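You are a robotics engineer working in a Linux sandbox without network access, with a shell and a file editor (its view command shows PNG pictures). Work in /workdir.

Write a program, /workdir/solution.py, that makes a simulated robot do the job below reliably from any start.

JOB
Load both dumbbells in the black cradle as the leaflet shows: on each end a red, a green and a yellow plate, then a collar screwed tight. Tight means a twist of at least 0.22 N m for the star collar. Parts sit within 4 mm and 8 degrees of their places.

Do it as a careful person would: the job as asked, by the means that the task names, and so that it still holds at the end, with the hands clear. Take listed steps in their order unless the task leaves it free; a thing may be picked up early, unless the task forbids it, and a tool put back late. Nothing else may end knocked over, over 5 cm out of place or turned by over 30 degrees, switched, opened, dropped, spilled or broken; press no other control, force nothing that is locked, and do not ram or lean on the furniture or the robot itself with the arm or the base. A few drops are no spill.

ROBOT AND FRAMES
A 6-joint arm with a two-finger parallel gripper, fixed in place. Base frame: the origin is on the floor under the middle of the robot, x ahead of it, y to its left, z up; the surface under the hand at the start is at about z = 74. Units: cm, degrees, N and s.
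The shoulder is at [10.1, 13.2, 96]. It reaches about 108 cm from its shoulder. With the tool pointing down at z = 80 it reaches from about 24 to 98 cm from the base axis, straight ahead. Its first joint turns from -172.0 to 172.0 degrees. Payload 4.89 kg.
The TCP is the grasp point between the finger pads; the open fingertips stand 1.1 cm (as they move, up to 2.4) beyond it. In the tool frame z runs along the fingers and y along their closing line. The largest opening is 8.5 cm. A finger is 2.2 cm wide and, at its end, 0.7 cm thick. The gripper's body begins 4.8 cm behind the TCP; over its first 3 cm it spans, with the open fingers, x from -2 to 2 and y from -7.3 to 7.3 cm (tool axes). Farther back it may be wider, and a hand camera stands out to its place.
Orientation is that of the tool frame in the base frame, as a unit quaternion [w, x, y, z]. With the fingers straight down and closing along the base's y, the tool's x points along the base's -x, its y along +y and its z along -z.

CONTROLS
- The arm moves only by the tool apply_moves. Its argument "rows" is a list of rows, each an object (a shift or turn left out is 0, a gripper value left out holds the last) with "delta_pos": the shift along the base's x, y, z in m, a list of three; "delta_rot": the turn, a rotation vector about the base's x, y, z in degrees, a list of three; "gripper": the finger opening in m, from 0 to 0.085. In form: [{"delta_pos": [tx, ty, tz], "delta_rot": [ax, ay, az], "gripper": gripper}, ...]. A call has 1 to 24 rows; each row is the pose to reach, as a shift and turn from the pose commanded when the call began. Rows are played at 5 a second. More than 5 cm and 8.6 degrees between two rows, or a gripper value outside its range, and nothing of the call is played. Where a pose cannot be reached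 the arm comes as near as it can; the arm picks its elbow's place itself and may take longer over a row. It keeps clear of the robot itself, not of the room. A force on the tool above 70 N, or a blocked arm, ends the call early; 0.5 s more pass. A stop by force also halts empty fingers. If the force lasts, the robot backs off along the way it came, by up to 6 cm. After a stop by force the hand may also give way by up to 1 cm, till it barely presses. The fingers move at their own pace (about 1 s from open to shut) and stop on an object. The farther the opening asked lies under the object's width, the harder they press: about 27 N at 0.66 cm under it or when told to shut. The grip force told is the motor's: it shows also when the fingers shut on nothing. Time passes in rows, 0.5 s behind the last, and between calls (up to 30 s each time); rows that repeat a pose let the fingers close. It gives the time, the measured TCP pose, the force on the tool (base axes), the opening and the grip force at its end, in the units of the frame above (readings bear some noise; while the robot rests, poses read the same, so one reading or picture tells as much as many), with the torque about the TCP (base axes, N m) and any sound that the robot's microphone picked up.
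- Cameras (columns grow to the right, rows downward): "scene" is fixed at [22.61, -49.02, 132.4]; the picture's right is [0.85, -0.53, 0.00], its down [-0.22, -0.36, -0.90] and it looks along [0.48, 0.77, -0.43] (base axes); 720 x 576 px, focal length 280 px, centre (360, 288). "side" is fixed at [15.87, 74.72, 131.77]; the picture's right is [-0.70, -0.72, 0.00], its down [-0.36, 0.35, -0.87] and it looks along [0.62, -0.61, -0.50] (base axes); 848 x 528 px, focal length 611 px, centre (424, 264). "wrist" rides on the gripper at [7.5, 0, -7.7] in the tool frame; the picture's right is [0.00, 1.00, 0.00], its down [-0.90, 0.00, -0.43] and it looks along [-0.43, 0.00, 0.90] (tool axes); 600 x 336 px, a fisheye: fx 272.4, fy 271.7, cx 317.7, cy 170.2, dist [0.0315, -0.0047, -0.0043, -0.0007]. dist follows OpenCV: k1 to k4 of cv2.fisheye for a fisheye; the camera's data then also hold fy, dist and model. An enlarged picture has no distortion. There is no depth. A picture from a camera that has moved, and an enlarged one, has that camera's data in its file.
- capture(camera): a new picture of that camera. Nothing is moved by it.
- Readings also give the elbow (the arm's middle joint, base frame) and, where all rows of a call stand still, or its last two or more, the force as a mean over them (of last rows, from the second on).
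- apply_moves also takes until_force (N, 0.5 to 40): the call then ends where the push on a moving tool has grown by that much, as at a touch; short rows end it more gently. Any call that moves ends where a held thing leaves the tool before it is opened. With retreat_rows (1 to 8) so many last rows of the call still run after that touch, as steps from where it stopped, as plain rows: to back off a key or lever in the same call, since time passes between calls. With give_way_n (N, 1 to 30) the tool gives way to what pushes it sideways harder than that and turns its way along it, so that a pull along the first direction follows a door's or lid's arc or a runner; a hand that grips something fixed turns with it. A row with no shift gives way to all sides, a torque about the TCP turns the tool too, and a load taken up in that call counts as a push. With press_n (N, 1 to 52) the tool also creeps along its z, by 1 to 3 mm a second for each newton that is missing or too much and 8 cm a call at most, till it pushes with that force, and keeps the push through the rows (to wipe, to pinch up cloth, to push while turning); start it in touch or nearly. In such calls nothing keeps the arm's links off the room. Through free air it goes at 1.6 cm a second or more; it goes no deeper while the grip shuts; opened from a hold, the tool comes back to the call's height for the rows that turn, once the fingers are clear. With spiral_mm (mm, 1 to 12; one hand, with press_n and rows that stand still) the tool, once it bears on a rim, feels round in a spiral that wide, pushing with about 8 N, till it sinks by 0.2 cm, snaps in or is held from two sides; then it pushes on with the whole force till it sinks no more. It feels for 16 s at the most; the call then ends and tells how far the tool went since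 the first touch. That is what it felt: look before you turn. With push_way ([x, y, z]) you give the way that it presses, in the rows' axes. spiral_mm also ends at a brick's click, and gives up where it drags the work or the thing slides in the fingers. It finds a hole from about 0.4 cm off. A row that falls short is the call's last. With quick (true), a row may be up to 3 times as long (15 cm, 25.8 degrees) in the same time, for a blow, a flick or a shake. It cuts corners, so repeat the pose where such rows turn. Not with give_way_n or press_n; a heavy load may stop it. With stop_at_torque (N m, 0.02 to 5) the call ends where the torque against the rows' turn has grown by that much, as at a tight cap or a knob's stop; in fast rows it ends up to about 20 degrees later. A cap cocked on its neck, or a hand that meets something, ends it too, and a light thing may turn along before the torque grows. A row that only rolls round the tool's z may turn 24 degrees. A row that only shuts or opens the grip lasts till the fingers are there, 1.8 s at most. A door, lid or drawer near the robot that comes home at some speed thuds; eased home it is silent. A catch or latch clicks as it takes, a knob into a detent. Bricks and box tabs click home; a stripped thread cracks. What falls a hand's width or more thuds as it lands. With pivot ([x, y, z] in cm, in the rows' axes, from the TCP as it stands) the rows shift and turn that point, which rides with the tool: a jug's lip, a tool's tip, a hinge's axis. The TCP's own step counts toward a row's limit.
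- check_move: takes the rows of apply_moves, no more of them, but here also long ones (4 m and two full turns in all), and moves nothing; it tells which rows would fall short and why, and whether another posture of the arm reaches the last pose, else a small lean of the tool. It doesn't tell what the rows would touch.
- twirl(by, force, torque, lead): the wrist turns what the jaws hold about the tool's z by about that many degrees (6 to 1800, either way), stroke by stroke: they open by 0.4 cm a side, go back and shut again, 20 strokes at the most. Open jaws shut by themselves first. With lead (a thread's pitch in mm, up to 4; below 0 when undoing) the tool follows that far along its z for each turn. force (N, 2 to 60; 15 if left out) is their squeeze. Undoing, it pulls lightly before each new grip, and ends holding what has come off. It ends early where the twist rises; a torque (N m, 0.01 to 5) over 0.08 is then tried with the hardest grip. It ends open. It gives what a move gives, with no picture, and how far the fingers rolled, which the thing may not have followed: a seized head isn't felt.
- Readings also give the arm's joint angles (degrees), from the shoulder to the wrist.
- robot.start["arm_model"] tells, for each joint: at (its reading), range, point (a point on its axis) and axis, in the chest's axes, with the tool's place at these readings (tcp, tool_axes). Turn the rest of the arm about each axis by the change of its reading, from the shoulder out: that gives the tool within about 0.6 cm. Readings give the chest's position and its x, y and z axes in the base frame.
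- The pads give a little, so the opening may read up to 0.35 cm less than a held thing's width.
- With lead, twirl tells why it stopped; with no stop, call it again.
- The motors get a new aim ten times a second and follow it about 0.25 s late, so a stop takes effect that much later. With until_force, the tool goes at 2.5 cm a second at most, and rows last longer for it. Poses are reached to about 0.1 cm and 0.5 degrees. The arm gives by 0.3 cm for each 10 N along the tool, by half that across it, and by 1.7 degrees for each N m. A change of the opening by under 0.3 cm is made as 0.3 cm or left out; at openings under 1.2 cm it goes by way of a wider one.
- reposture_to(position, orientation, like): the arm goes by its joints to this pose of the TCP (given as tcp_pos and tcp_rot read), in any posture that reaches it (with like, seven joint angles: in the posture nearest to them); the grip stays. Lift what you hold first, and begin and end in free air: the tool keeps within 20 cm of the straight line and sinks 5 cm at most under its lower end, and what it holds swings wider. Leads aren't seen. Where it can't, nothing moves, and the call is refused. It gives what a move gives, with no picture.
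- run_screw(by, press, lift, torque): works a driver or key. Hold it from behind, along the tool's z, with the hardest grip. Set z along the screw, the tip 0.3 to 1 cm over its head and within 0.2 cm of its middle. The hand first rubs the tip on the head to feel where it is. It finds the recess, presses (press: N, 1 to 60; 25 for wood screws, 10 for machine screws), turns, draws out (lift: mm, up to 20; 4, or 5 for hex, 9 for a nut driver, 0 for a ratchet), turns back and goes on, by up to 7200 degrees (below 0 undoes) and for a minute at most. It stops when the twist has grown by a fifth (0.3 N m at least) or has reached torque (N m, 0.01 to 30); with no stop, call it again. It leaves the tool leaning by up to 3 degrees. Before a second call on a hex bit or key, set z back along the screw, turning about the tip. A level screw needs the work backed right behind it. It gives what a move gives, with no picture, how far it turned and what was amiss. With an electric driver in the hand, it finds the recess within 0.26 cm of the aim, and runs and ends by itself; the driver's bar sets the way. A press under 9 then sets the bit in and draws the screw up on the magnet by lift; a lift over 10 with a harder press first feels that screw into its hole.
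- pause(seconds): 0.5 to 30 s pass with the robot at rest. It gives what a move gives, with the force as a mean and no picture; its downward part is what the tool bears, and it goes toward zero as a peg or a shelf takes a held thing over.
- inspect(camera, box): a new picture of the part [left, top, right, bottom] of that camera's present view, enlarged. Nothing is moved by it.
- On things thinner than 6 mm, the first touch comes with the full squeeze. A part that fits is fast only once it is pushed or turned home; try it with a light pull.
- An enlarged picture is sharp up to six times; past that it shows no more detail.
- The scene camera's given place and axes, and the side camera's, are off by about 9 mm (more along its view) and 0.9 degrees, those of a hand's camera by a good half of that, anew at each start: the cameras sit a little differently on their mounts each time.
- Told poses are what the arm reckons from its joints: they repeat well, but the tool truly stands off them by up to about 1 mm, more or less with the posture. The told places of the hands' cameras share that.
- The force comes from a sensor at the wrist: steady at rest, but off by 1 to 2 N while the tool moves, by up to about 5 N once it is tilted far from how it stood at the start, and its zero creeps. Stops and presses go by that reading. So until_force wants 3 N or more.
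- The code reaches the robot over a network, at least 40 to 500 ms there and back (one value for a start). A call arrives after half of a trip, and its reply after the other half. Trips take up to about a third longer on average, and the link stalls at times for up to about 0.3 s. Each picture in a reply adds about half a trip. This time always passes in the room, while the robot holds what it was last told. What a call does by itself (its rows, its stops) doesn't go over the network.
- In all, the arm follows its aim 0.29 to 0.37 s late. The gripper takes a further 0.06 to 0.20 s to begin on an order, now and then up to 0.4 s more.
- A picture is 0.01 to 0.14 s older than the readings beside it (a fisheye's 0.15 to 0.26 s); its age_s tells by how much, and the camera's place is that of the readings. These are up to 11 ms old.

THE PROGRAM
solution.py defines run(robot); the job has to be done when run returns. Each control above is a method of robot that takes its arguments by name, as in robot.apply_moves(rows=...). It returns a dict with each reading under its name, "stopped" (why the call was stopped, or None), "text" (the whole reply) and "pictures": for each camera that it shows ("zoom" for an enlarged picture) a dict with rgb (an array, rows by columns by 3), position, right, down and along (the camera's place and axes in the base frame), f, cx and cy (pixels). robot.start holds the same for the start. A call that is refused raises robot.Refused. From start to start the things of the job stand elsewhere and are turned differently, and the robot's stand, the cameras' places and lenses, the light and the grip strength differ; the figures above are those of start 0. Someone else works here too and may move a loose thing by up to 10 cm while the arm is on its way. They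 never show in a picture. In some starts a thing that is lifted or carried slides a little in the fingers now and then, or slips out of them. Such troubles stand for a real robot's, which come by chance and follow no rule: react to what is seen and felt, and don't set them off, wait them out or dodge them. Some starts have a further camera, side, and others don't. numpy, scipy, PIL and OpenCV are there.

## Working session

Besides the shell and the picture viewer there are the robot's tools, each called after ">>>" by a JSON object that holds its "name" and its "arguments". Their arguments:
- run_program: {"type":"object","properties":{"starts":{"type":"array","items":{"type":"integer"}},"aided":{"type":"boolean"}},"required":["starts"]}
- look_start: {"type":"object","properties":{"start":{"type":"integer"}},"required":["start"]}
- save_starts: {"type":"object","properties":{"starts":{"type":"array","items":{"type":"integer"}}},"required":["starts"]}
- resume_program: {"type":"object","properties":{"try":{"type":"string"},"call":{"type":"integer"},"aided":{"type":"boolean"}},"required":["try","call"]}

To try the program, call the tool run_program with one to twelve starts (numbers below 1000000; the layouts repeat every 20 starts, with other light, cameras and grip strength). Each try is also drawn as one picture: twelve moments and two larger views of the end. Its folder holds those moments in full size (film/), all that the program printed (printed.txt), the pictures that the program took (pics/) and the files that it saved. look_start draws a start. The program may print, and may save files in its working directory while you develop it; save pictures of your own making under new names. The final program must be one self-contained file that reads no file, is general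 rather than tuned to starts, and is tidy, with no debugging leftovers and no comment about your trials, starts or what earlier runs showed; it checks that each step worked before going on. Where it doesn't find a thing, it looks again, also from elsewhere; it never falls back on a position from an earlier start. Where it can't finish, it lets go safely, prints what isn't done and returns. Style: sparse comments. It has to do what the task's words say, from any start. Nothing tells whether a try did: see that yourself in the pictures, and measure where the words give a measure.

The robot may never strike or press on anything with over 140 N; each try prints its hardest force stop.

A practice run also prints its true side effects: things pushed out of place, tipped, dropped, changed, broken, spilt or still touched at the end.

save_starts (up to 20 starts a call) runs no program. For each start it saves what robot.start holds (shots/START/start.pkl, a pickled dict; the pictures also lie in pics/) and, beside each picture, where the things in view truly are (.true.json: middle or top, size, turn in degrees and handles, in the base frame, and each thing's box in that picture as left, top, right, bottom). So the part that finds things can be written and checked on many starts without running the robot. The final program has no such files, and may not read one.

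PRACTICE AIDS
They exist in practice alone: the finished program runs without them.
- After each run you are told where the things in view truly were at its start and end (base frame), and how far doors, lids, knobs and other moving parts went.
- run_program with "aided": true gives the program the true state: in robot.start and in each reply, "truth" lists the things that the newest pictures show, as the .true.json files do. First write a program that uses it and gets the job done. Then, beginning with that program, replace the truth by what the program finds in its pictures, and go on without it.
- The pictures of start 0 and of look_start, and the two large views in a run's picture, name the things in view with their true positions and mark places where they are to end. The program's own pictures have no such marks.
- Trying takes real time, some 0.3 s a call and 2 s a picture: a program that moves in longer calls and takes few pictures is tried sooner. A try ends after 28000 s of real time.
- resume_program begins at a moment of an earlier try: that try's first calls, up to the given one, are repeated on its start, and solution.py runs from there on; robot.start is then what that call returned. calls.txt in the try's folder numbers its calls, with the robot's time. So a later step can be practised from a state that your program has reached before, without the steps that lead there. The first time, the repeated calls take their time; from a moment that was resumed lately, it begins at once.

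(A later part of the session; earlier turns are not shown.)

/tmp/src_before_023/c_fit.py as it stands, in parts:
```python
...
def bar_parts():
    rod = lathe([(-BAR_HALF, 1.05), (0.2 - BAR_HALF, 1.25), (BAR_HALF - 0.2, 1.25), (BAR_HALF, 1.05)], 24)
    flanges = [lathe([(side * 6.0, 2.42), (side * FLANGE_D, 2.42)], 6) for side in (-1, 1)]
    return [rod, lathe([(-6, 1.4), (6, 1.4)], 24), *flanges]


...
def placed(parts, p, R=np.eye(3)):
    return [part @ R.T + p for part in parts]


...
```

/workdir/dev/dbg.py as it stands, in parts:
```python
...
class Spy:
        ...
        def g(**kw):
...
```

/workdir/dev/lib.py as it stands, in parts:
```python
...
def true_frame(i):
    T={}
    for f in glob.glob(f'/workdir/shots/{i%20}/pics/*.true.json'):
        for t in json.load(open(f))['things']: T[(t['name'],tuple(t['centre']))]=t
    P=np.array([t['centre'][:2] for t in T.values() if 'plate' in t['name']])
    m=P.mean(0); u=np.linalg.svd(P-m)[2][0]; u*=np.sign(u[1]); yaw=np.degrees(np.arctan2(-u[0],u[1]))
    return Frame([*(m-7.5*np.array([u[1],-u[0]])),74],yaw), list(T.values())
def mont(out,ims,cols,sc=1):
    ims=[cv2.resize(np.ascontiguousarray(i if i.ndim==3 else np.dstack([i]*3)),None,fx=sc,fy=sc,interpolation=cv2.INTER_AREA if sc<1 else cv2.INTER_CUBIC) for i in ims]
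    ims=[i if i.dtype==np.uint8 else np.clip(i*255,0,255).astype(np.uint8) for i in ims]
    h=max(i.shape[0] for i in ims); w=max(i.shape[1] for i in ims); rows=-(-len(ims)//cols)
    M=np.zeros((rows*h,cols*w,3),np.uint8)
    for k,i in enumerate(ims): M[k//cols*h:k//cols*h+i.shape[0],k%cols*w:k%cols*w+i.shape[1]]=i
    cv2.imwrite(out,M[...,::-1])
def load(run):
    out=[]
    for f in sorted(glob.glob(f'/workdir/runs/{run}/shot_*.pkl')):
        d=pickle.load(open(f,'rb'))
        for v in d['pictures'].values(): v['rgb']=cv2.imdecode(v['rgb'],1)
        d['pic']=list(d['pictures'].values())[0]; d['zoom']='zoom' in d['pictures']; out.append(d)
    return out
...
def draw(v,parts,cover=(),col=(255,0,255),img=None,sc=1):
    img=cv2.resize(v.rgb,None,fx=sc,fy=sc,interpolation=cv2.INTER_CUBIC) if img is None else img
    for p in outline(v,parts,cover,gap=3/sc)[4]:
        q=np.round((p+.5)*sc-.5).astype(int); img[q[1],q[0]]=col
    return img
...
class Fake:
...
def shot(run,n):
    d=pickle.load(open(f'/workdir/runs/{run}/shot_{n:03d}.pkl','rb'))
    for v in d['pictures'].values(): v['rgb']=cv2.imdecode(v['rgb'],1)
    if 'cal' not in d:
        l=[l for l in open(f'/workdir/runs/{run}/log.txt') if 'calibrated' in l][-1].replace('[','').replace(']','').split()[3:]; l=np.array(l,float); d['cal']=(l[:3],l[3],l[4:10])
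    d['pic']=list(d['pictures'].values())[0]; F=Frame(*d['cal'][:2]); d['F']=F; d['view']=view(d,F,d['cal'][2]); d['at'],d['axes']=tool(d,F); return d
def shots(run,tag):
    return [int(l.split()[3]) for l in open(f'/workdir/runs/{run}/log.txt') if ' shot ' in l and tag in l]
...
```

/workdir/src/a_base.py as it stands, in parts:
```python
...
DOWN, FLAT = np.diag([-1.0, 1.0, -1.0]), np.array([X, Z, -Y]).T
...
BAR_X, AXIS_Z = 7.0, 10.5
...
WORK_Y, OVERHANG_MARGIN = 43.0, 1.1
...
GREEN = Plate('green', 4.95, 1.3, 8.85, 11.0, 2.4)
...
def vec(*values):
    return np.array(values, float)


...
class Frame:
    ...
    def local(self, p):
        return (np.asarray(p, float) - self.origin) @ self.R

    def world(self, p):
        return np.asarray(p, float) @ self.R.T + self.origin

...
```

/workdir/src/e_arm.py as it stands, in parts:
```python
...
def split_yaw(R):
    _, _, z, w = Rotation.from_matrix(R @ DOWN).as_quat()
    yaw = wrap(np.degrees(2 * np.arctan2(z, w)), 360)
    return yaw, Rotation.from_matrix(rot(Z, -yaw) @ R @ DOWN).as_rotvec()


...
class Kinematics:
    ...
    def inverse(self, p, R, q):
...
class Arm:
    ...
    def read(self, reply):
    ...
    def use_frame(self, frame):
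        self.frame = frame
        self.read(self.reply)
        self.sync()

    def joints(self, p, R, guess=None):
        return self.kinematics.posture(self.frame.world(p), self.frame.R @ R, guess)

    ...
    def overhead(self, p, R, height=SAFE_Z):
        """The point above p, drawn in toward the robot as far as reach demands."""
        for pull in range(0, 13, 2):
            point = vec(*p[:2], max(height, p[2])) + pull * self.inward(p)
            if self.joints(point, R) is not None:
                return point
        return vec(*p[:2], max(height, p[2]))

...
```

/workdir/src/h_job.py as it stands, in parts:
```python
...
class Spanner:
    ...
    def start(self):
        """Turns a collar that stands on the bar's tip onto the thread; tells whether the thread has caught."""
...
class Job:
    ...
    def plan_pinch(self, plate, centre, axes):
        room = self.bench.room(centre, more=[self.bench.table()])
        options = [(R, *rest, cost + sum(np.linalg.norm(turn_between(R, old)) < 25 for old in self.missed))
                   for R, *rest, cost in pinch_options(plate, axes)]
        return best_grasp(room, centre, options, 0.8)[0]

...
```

```bash
cd /workdir; awk '/^[0-9]/{n=$1} n>=329 && n<=357' runs/028_start69/replies.txt | cut -c1-230; grep "shot.*check_bar" runs/028_start69/log.txt | head -12; cat > dev/t44.py <<'E'
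exec(open('/workdir/dev/lib.py').read())
run='028_start69'; S=shots(run,'check_bar'); print(S)
ims=[]
for n in S[2:6] if len(S)<6 else S[-4:]:
    d=shot(run,n); ims.append(d['view'].rgb)
mont('/workdir/pics/m.png',ims,2,1.4)
E
python3 dev/t44.py
```

```text
329 apply_moves {'rows': 10} t 418.0 p [74.4, -16.2, 90.88] F [1.1, 0.1, -7.9] None T [0.0, 0.15, -0.01] w 2.77 | None | None
330 apply_moves {'rows': 12} t 421.2 p [91.09, 6.93, 90.27] F [0.1, 0.2, -7.2] None T [-0.02, -0.01, 0.0] w 2.77 | None | None
331 apply_moves {'rows': 2} t 422.4 p [91.08, 6.99, 87.44] F [0.6, -0.1, -7.2] None T [0.02, 0.07, -0.01] w 2.77 | None | None
332 apply_moves {'rows': 19, 'until_force': 5} t 425.8 p [91.11, 6.9, 85.48] F [0.0, 0.5, -5.3] None T [0.0, 0.05, 0.04] w 2.77 | stopped in row 14: the force on the tool changed by as much as was asked; the commanded pose now lie
333 apply_moves {'rows': 3} t 427.1 p [91.11, 6.9, 85.48] F [-0.4, 0.3, -5.8] [-0.22, 0.28, -5.69] T [0.04, 0.04, 0.06] w 2.77 | None | None
334 apply_moves {'rows': 3} t 428.5 p [91.11, 6.89, 85.45] F [-0.4, -0.4, -3.4] [-0.58, -0.27, -3.75] T [0.15, 0.05, 0.06] w 2.77 | None | None
335 apply_moves {'rows': 3} t 429.9 p [91.11, 6.89, 85.44] F [-0.6, -0.1, -3.0] [-0.47, -0.3, -3.01] T [0.15, 0.01, 0.06] w 2.77 | None | None
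336 apply_moves {'rows': 4} t 431.9 p [91.06, 6.94, 85.3] F [0.7, 0.2, -0.1] [0.31, -0.02, -0.42] T [-0.03, 0.08, 0.01] w 5.48 | None | None
337 apply_moves {'rows': 5} t 433.7 p [91.06, 6.95, 92.25] F [0.6, 0.3, -0.8] None T [-0.04, 0.07, 0.0] w 5.48 | None | None
338 apply_moves {'rows': 2} t 434.9 p [91.07, 6.97, 97.04] F [0.4, -0.5, -0.6] None T [0.09, 0.04, 0.0] w 5.48 | None | None
339 apply_moves {'rows': 16} t 438.9 p [92.76, 6.88, 98.17] F [0.7, 0.4, 0.2] [0.58, -0.14, -0.09] T [-0.07, 0.07, -0.01] w 8.48 | None | None
340 capture {'camera': 'wrist'} t None p None F None None T None w None | None | None
341 apply_moves {'rows': 14} t 442.8 p [91.02, 7.46, 97.07] F [0.6, 0.1, -0.3] None T [-0.02, 0.06, -0.01] w 5.48 | None | None
342 apply_moves {'rows': 5} t 444.6 p [91.07, 7.47, 90.64] F [0.8, -0.1, -0.4] None T [0.01, 0.11, 0.0] w 5.48 | None | None
343 apply_moves {'rows': 2} t 445.8 p [91.07, 7.47, 90.65] F [0.8, -0.2, -0.1] None T [0.04, 0.1, 0.01] w 5.48 | None | None
344 apply_moves {'rows': 14, 'until_force': 9} t 449.4 p [91.07, 7.44, 85.59] F [0.1, 0.2, -0.4] [0.15, 0.31, -0.16] T [-0.02, -0.01, 0.01] w 5.48 | None | None
345 apply_moves {'rows': 4} t 451.7 p [91.01, 7.45, 85.62] F [-1.9, 0.4, 0.2] [-1.3, 0.39, 0.28] T [-0.08, 0.1, -0.03] w 2.77 | None | None
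346 apply_moves {'rows': 2} t 452.9 p [91.11, 7.5, 87.52] F [0.4, 0.0, -7.6] None T [0.05, 0.01, 0.0] w 2.77 | None | None
347 apply_moves {'rows': 2} t 454.1 p [91.06, 6.91, 87.48] F [0.5, 0.6, -6.4] None T [-0.05, 0.05, -0.01] w 2.77 | None | None
348 apply_moves {'rows': 19, 'until_force': 5} t 455.9 p [91.09, 6.9, 86.96] F [-0.7, 0.4, -5.9] None T [-0.01, 0.02, 0.05] w 2.77 | stopped in row 6: the force on the tool changed by as much as was asked; the commanded pose now l
349 apply_moves {'rows': 3} t 457.4 p [91.09, 6.9, 86.96] F [-0.5, 0.4, -6.1] [-0.4, 0.41, -5.9] T [-0.03, 0.04, 0.05] w 2.77 | None | None
350 apply_moves {'rows': 16, 'until_force': 5} t 458.8 p [91.09, 6.92, 86.89] F [0.2, 0.7, -6.4] None T [-0.06, 0.03, 0.0] w 2.77 | stopped in row 4: the force on the tool changed by as much as was asked; the commanded pose now li
351 apply_moves {'rows': 3} t 460.2 p [91.09, 6.91, 86.95] F [0.1, -0.8, -3.5] [-0.09, 0.01, -3.62] T [0.12, 0.1, 0.03] w 2.77 | None | None
352 apply_moves {'rows': 3} t 461.6 p [91.09, 6.91, 86.94] F [0.1, 0.1, -3.1] [0.17, -0.05, -3.0] T [0.12, 0.11, 0.03] w 2.77 | None | None
353 apply_moves {'rows': 3} t 463.0 p [91.08, 6.9, 86.91] F [0.0, -0.5, -0.8] [-0.14, -0.17, -0.88] T [0.26, 0.11, 0.05] w 2.77 | None | None
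354 apply_moves {'rows': 4} t 465.6 p [91.08, 6.9, 86.91] F [1.2, 0.3, -0.4] [0.88, 0.23, -1.06] T [-0.05, 0.17, 0.0] w 5.51 | None | None
355 apply_moves {'rows': 5} t 467.3 p [91.09, 6.9, 93.71] F [0.3, 0.6, -0.2] None T [-0.1, 0.03, -0.02] w 5.51 | None | None
356 apply_moves {'rows': 1} t 468.3 p [91.09, 6.9, 97.04] F [0.9, 0.3, -0.2] None T [-0.04, 0.1, 0.0] w 5.51 | None | None
357 apply_moves {'rows': 16} t 472.3 p [92.71, 6.92, 98.18] F [0.3, 0.0, -0.7] [0.3, 0.01, -0.64] T [0.0, 0.02, 0.0] w 8.51 | None | None
  24   40.8    shot 12 check_bar/survey
  26   43.2    shot 13 check_bar/survey
 105  126.1    shot 18 check_bar/survey
 107  128.9    shot 19 check_bar/survey
 149  200.4    shot 25 check_bar/survey
 151  202.9    shot 26 check_bar/survey
 193  270.1    shot 32 check_bar/survey
 195  272.7    shot 33 check_bar/survey
 340  438.9    shot 44 check_bar/lower_bar
 358  472.3    shot 45 check_bar/lower_bar
 379  514.2    shot 48 check_bar/lower_bar
[12, 13, 18, 19, 25, 26, 32, 33, 44, 45, 48]
```

```bash
cd /workdir; cat > dev/t44.py <<'E'
exec(open('/workdir/dev/lib.py').read())
run='028_start69'
ims=[]
for n in (44,45,48):
    d=shot(run,n); v=d['view']; ims.append(cv2.resize(v.rgb,None,fx=1.3,fy=1.3)); ims.append(draw(v,placed(bar_parts(),(7 if n<48 else -7,0,AXIS_Z)),sc=1.3))
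mont('/workdir/pics/m.png',ims,2,1)
E
python3 dev/t44.py
```

```text
(no output)
```

View /workdir/pics/m.png

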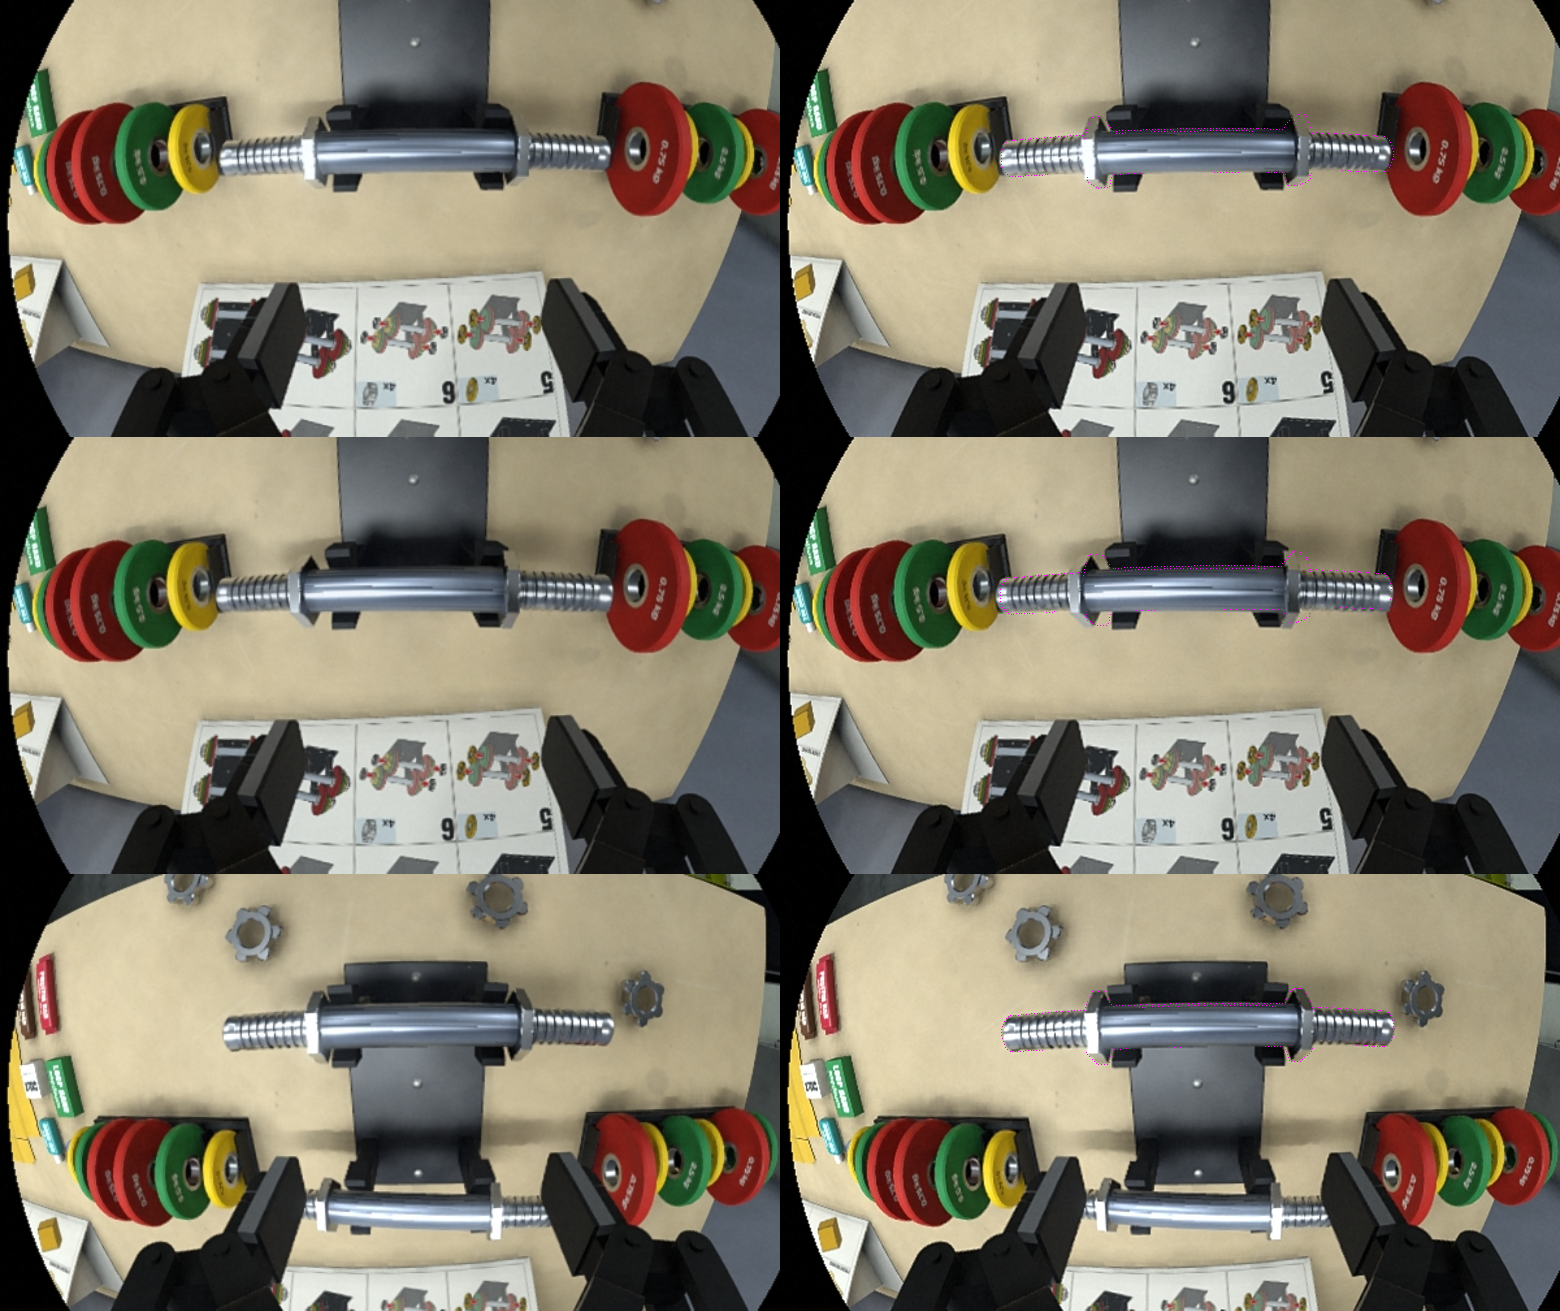

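```bash
cd /workdir; grep -h "lowered" runs/02[2-8]_start*/log.txt | sed 's/[][]//g' | awk '{print $6}' | sort -n | tr '\n' ' '; echo; grep -v "shot\|stray?\|racks\|cradled\| stack" runs/028_start69/log.txt | tail -22 | cut -c1-130; grep "edge\|calibrated" runs/028_start70/log.txt | head -3;  awk '/^[0-9]/{n=$1} n>=483 && n<=488' runs/028_start70/replies.txt | cut -c1-130
cat > dev/t45.py <<'E'
exec(open('/workdir/dev/lib.py').read())
def note(*a,**k): pass
for i in map(int,sys.argv[1:]):
    job=Job(Fake(i)); F,T=true_frame(i); job.arm.use_frame(F); b=job.bench; arm=job.arm
    b.leaflet=(vec(24,0,0),0); b.edge=(-24,0); b.cradled={7.0:0,-7.0:0}
    for plate in (GREEN,):
        row=''
        for y in range(-40,41,4):
            spot=vec(-24+OVERHANG_MARGIN,y,plate.thick/2); g=job.plan_pinch(plate,spot,FLAT)
            row+=' %4d'%split_yaw(g.R)[0] if g else '    .'
        print('%2d'%i,F.origin[:2].round(),plate.colour[0],row,flush=True)
E
time python3 dev/t45.py 10 2 3 9
```

```text
-0.14 -0.06 -0.02 -0.02 -0.02 -0.02 -0.02 -0.01 -0.00 -0.00 -0.00 0.00 0.00 0.00 0.01 0.01 0.01 0.01 0.02 0.02 0.02 0.02 0.02 0.02 0.02 0.02 0.02 0.02 0.02 0.02 0.02 0.02 0.03 0.03 0.03 0.03 0.03 0.04 0.04 0.04 0.04 0.04 0.04 0.04 0.05 0.05 0.05 0.05 0.05 0.06 0.06 0.06 0.06 0.06 0.06 0.07 0.07 0.07 0.07 0.08 0.08 0.08 0.09 0.09 0.09 0.09 0.10 0.10 0.10 0.12 0.12 0.12 0.12 0.13 0.14 0.17 0.25 0.25 0.25 0.32 0.37 0.39 0.41 0.72 0.92 1.68 1.73 
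 614  959.3 touched (7.00 1) 7.40 11.01 [0.30 10.38 -0.24]
 615  961.0 STEP settle (red 1)
 623  979.5 touched (7.00 1) 7.40 11.02 [1.94 8.28 -0.16]
 624  981.3 STEP settle (red 1)
 633 1001.0 touched (7.00 1) 7.40 11.00 [0.25 9.35 0.06]
 634 1002.8 STEP settle (red 1)
 642 1021.2 touched (7.00 1) 7.40 10.99 [2.34 8.51 -1.04]
 643 1023.0 STEP settle (red 1)
 651 1041.4 touched (7.00 1) 7.40 10.99 [1.13 8.20 -0.70]
 652 1043.2 STEP settle (red 1)
 660 1061.7 touched (7.00 1) 7.40 11.00 [2.09 8.14 -0.31]
 661 1063.4 STEP settle (red 1)
 670 1083.3 touched (7.00 1) 7.40 11.01 [0.16 9.48 -0.91]
 671 1085.0 STEP settle (red 1)
 679 1103.5 touched (7.00 1) 7.40 11.00 [1.24 7.51 1.16]
 680 1105.2 STEP settle (red 1)
 688 1123.7 touched (7.00 1) 7.40 10.99 [2.43 8.54 -1.35]
 689 1125.7 STEP settle (red 1)
 698 1145.4 touched (7.00 1) 7.40 10.99 [-0.23 9.25 -1.32]
 699 1147.2 STEP settle (red 1)
 708 1167.0 touched (7.00 1) 7.40 10.98 [0.03 8.63 0.55]
 712 1173.8 END
  12   22.0 calibrated [50.17 -54.37 73.98] -45.12 [0.25 0.05 0.66 -0.15 -0.28 -0.39] 0.97
  22   36.2 calibrated [50.18 -54.37 73.97] -44.90 [0.19 0.03 0.66 -0.18 -0.14 -0.56] 0.97
  22   36.2 edge, leaflet (-24.05 0.00) ([25.00 -5.00 0.00] 0.00)
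483 inspect {'camera': 'wrist', 'box': [190, 0, 446, 230]} t None p None F None None T None w None | None | None
484 check_move {'rows': 15} t None p None F None None T None w None | None | None
485 check_move {'rows': 15} t None p None F None None T None w None | None | None
486 check_move {'rows': 13} t None p None F None None T None w None | None | None
487 apply_moves {'rows': 4} t 780.8 p [38.38, -68.06, 101.32] F [-0.4, 0.3, -0.7] [-0.36, 0.39, -0.78] T [-0.08, -0.03, 0.09] w 8.
488 apply_moves {'rows': 3} t 782.1 p [38.87, -66.99, 104.04] F [0.0, 0.4, -1.7] None T [-0.15, 0.07, 0.03] w 8.52 | None | None
10 [ 50. -54.] g     .    .    .    .    .    .    .    .    .    .    .    .    .    .    .    .    .    .    .   30   30
 2 [69. -8.] g   -70  -70  -70  -70  -70  -70  -60  -60  -60  -60  -40  -40  -40  -40  -40  -30  -30   30   30   30   40
 3 [69. -3.] g   -70  -70  -70  -70  -60  -60  -60  -60  -40  -40  -40  -40  -40  -30  -30  -30   30   30   30   40   40
 9 [84.  7.] g   -40  -40  -40  -40  -40  -40  -40  -30  -30  -30    .    .    .   60 -120   70 -110 -110   90   90   90
real	2m52.373s
user	2m50.587s
sys	0m0.075s
```

```bash
cd /workdir; cat > dev/t46.py <<'E'
exec(open('/workdir/dev/lib.py').read())
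def note(*a,**k): pass
def mk(i):
    job=Job(Fake(i)); F,T=true_frame(i); job.arm.use_frame(F); b=job.bench
    b.leaflet=(vec(24,0,0),0); b.edge=(-24,0); b.cradled={7.0:0,-7.0:0}; return job
j2,j10=mk(2),mk(10)
print(j2.arm.frame.local(j2.arm.kinematics.points[0]), j10.arm.frame.local(j10.arm.kinematics.points[0]))
for y in (-30,-10,10,24):
    spot=vec(-22.9,y,0.65); g=j2.plan_pinch(GREEN,spot,FLAT)
    print(y,split_yaw(g.R),g.R[:,2],g.R[:,0])
    for j in (j2,j10):
        a=j.arm; K=a.kinematics
        for p in (a.overhead(g.near,g.R),g.near,g.p):
            P,R=a.frame.world(p),a.frame.R@g.R
            q, swing = K.zero.copy(), np.degrees(np.arctan2(P[1], P[0]) - np.arctan2(K.tcp[1], K.tcp[0]))
            q[0]+=swing; q[-1] += swing - split_yaw(R)[0] + split_yaw(K.tool)[0]
            print('   ',p,a.joints(p,g.R),K.inverse(P,R,q),q[[0,-1]])
E
python3 dev/t46.py; grep -n "lowered" runs/02[2-8]_start*/log.txt | sed 's/[][]//g' | awk '$6>0.2' | cut -c1-200
```

```text
[-62.99   8.    21.99] [-69.74   7.23  22.  ]
-30 (np.float64(-70.00000000011002), array([ 1.57, -0.  , -0.  ])) [0.94 0.34 0.  ] [-0.34  0.94  0.  ]
    [-35.87 -34.72  23.  ] [-100.27   28.57  103.57   42.16   30.26  -89.99] [-100.27   28.57  103.57   42.16   30.26  -89.99] [-72.99  -2.99]
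    [-35.87 -34.72   0.65] [-100.27   54.12  103.44   67.6    30.26  -89.97] [-100.27   54.12  103.44   67.6    30.26  -89.97] [-72.99  -2.99]
    [-27.41 -31.64   0.65] [-90.67  53.3  106.26  69.57  20.68 -89.99] [-90.67  53.3  106.26  69.57  20.68 -89.99] [-64.41   5.59]
    [-35.87 -34.72  23.  ] None [-137.62   28.87  103.1    41.98   22.61  -90.  ] [-113.83    1.18]
    [-35.87 -34.72   0.65] None [-137.62   54.3   102.95   67.25   22.61  -90.  ] [-113.83    1.18]
    [-27.41 -31.64   0.65] None [-127.67   54.09  103.7    67.74   12.66  -90.05] [-105.77    9.24]
-10 (np.float64(-60.00000000012), array([ 1.57, -0.  , -0.  ])) [0.87 0.5  0.  ] [-0.5   0.87  0.  ]
    [-35.28 -17.15  23.  ] [-100.47   14.15  126.2    50.36   40.44  -90.  ] [-100.47   14.15  126.2    50.36   40.44  -90.  ] [-57.5   2.5]
    [-35.28 -17.15   0.65] [-100.46   49.18  126.09   85.29   40.43  -89.99] [-100.46   49.18  126.09   85.29   40.43  -89.99] [-57.5   2.5]
    [-27.49 -12.65   0.65] [-88.02  49.05 129.29  88.36  28.02 -89.99] [-88.02  49.05 129.29  88.36  28.02 -89.99] [-47.23  12.77]
    [-35.28 -17.15  23.  ] None [-134.87   15.36  124.53   49.9    29.86  -90.  ] [-96.63   8.38]
    [-35.28 -17.15   0.65] None [-134.87   49.46  124.36   83.82   29.86  -90.  ] [-96.63   8.38]
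    [-27.49 -12.65   0.65] None [-121.78   49.35  125.17   84.62   16.74  -89.9 ] [-87.73  17.28]
10 (np.float64(-40.000000000140005), array([ 1.57, -0.  , -0.  ])) [0.64 0.77 0.  ] [-0.77  0.64  0.  ]
    [-32.93   1.08  23.  ] [-87.54   3.49 139.74  53.24  47.55 -89.99] [-87.54   3.49 139.74  53.24  47.55 -89.99] [-31.64   8.36]
    [-32.93   1.08   0.65] [-87.54  49.95 139.57  99.52  47.54 -89.99] [-87.54  49.95 139.57  99.52  47.54 -89.99] [-31.64   8.36]
    [-27.14   7.98   0.65] [-71.62  50.85 142.33 103.19  31.62 -89.99] [-71.62  50.85 142.33 103.19  31.62 -89.99] [-20.81  19.19]
    [-32.93   1.08  23.  ] None [-118.58    7.88  134.62   52.51   33.57  -90.  ] [-71.8   13.21]
    [-32.93   1.08   0.65] None [-118.58   49.2   134.42   93.63   33.57  -90.  ] [-71.8   13.21]
    [-27.14   7.98   0.65] [-102.82   49.24  134.82   94.24   17.79  -89.83] [-102.82   49.24  134.82   94.24   17.79  -89.83] [-63.06  21.94]
24 (np.float64(-30.00000000015001), array([ 1.57, -0.  , -0.  ])) [0.5  0.87 0.  ] [-0.87  0.5   0.  ]
    [-31.23  13.48  23.  ] [-70.59  -3.11 146.38  53.26  40.56 -90.02] [-70.59  -3.11 146.38  53.26  40.56 -90.02] [-12.53  17.47]
    [-31.23  13.48   0.65] [-70.59  52.68 146.16 108.85  40.6  -89.99] [-70.59  52.68 146.16 108.85  40.6  -89.99] [-12.53  17.47]
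    [-26.73  21.27   0.65] [-49.55  52.34 145.67 108.02  19.55 -89.99] [-49.55  52.34 145.67 108.02  19.55 -89.99] [-3.35 26.65]
    [-31.23  13.48  23.  ] [-100.46    4.79  138.28   53.06   25.41  -90.02] [-100.46    4.79  138.28   53.06   25.41  -90.02] [-55.36  19.65]
    [-31.23  13.48   0.65] [-100.45   49.67  138.1    97.77   25.43  -90.01] [-100.45   49.67  138.1    97.77   25.43  -90.01] [-55.36  19.65]
    [-26.73  21.27   0.65] None [-82.66  49.38 135.85  95.2    7.65 -90.04] [-47.99  27.02]
```

```bash
cd /workdir; python3 - <<'E'
import pickle,numpy as np
for i in range(20):
    s=pickle.load(open(f'shots/{i}/start.pkl','rb'))
    print(i,{k:np.round(v['position']).tolist() for k,v in s['pictures'].items() if k!='wrist'},s['joint angles'][0],np.round(s['tcp_pos']).tolist())
E
ls; ls *.md notes* 2>/dev/null; grep -l MAST dev/*.py
```

```text
0 {'scene': [23.0, -49.0, 132.0], 'side': [16.0, 75.0, 132.0]} -17.1 [61.0, -3.0, 110.0]
1 {'scene': [40.0, -49.0, 148.0], 'side': [21.0, -87.0, 119.0]} -70.3 [32.0, -34.0, 108.0]
2 {'scene': [23.0, 49.0, 148.0], 'side': [3.0, -79.0, 125.0]} -54.2 [43.0, -28.0, 104.0]
3 {'scene': [6.0, -50.0, 132.0], 'side': [-5.0, 94.0, 143.0]} -10.8 [56.0, 4.0, 110.0]
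4 {'scene': [22.0, -49.0, 148.0], 'side': [5.0, -50.0, 127.0]} -4.6 [50.0, 10.0, 108.0]
5 {'scene': [23.0, 49.0, 148.0], 'side': [11.0, -71.0, 110.0]} -47.5 [48.0, -25.0, 103.0]
6 {'scene': [5.0, 49.0, 148.0], 'side': [17.0, 68.0, 122.0]} 19.1 [54.0, 31.0, 108.0]
7 {'scene': [41.0, -50.0, 148.0], 'side': [43.0, -93.0, 115.0]} -15.5 [56.0, -0.0, 107.0]
8 {'scene': [41.0, -49.0, 148.0], 'side': [15.0, 54.0, 122.0]} 8.5 [52.0, 20.0, 108.0]
9 {'scene': [23.0, -64.0, 148.0], 'side': [7.0, 111.0, 130.0]} 31.6 [37.0, 35.0, 107.0]
10 {'scene': [40.0, -50.0, 148.0], 'side': [49.0, 36.0, 128.0]} -111.8 [2.0, -46.0, 104.0]
11 {'scene': [41.0, 49.0, 148.0], 'side': [17.0, 68.0, 120.0]} -50.2 [43.0, -24.0, 104.0]
12 {'scene': [41.0, 49.0, 132.0], 'side': [24.0, -68.0, 115.0]} 13.0 [41.0, 22.0, 112.0]
13 {'scene': [6.0, -49.0, 132.0], 'side': [19.0, -84.0, 119.0]} -5.5 [55.0, 9.0, 106.0]
14 {'scene': [6.0, -50.0, 148.0], 'side': [6.0, -73.0, 118.0]} -40.2 [56.0, -25.0, 110.0]
15 {'scene': [6.0, 49.0, 148.0], 'side': [9.0, -60.0, 127.0]} 7.3 [55.0, 20.0, 111.0]
16 {'scene': [6.0, 50.0, 133.0], 'side': [-11.0, -114.0, 113.0]} -51.2 [46.0, -28.0, 109.0]
17 {'scene': [6.0, 49.0, 132.0], 'side': [9.0, -67.0, 122.0]} 16.6 [46.0, 26.0, 109.0]
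18 {'scene': [6.0, 49.0, 148.0], 'side': [17.0, 70.0, 129.0]} -44.4 [50.0, -25.0, 104.0]
19 {'scene': [23.0, 49.0, 132.0], 'side': [31.0, 85.0, 120.0]} -52.4 [52.0, -37.0, 106.0]
__pycache__
build.sh
dev
pics
runs
shots
solution.py
src
src_bak025
src_bak1
start0
summ.py
```

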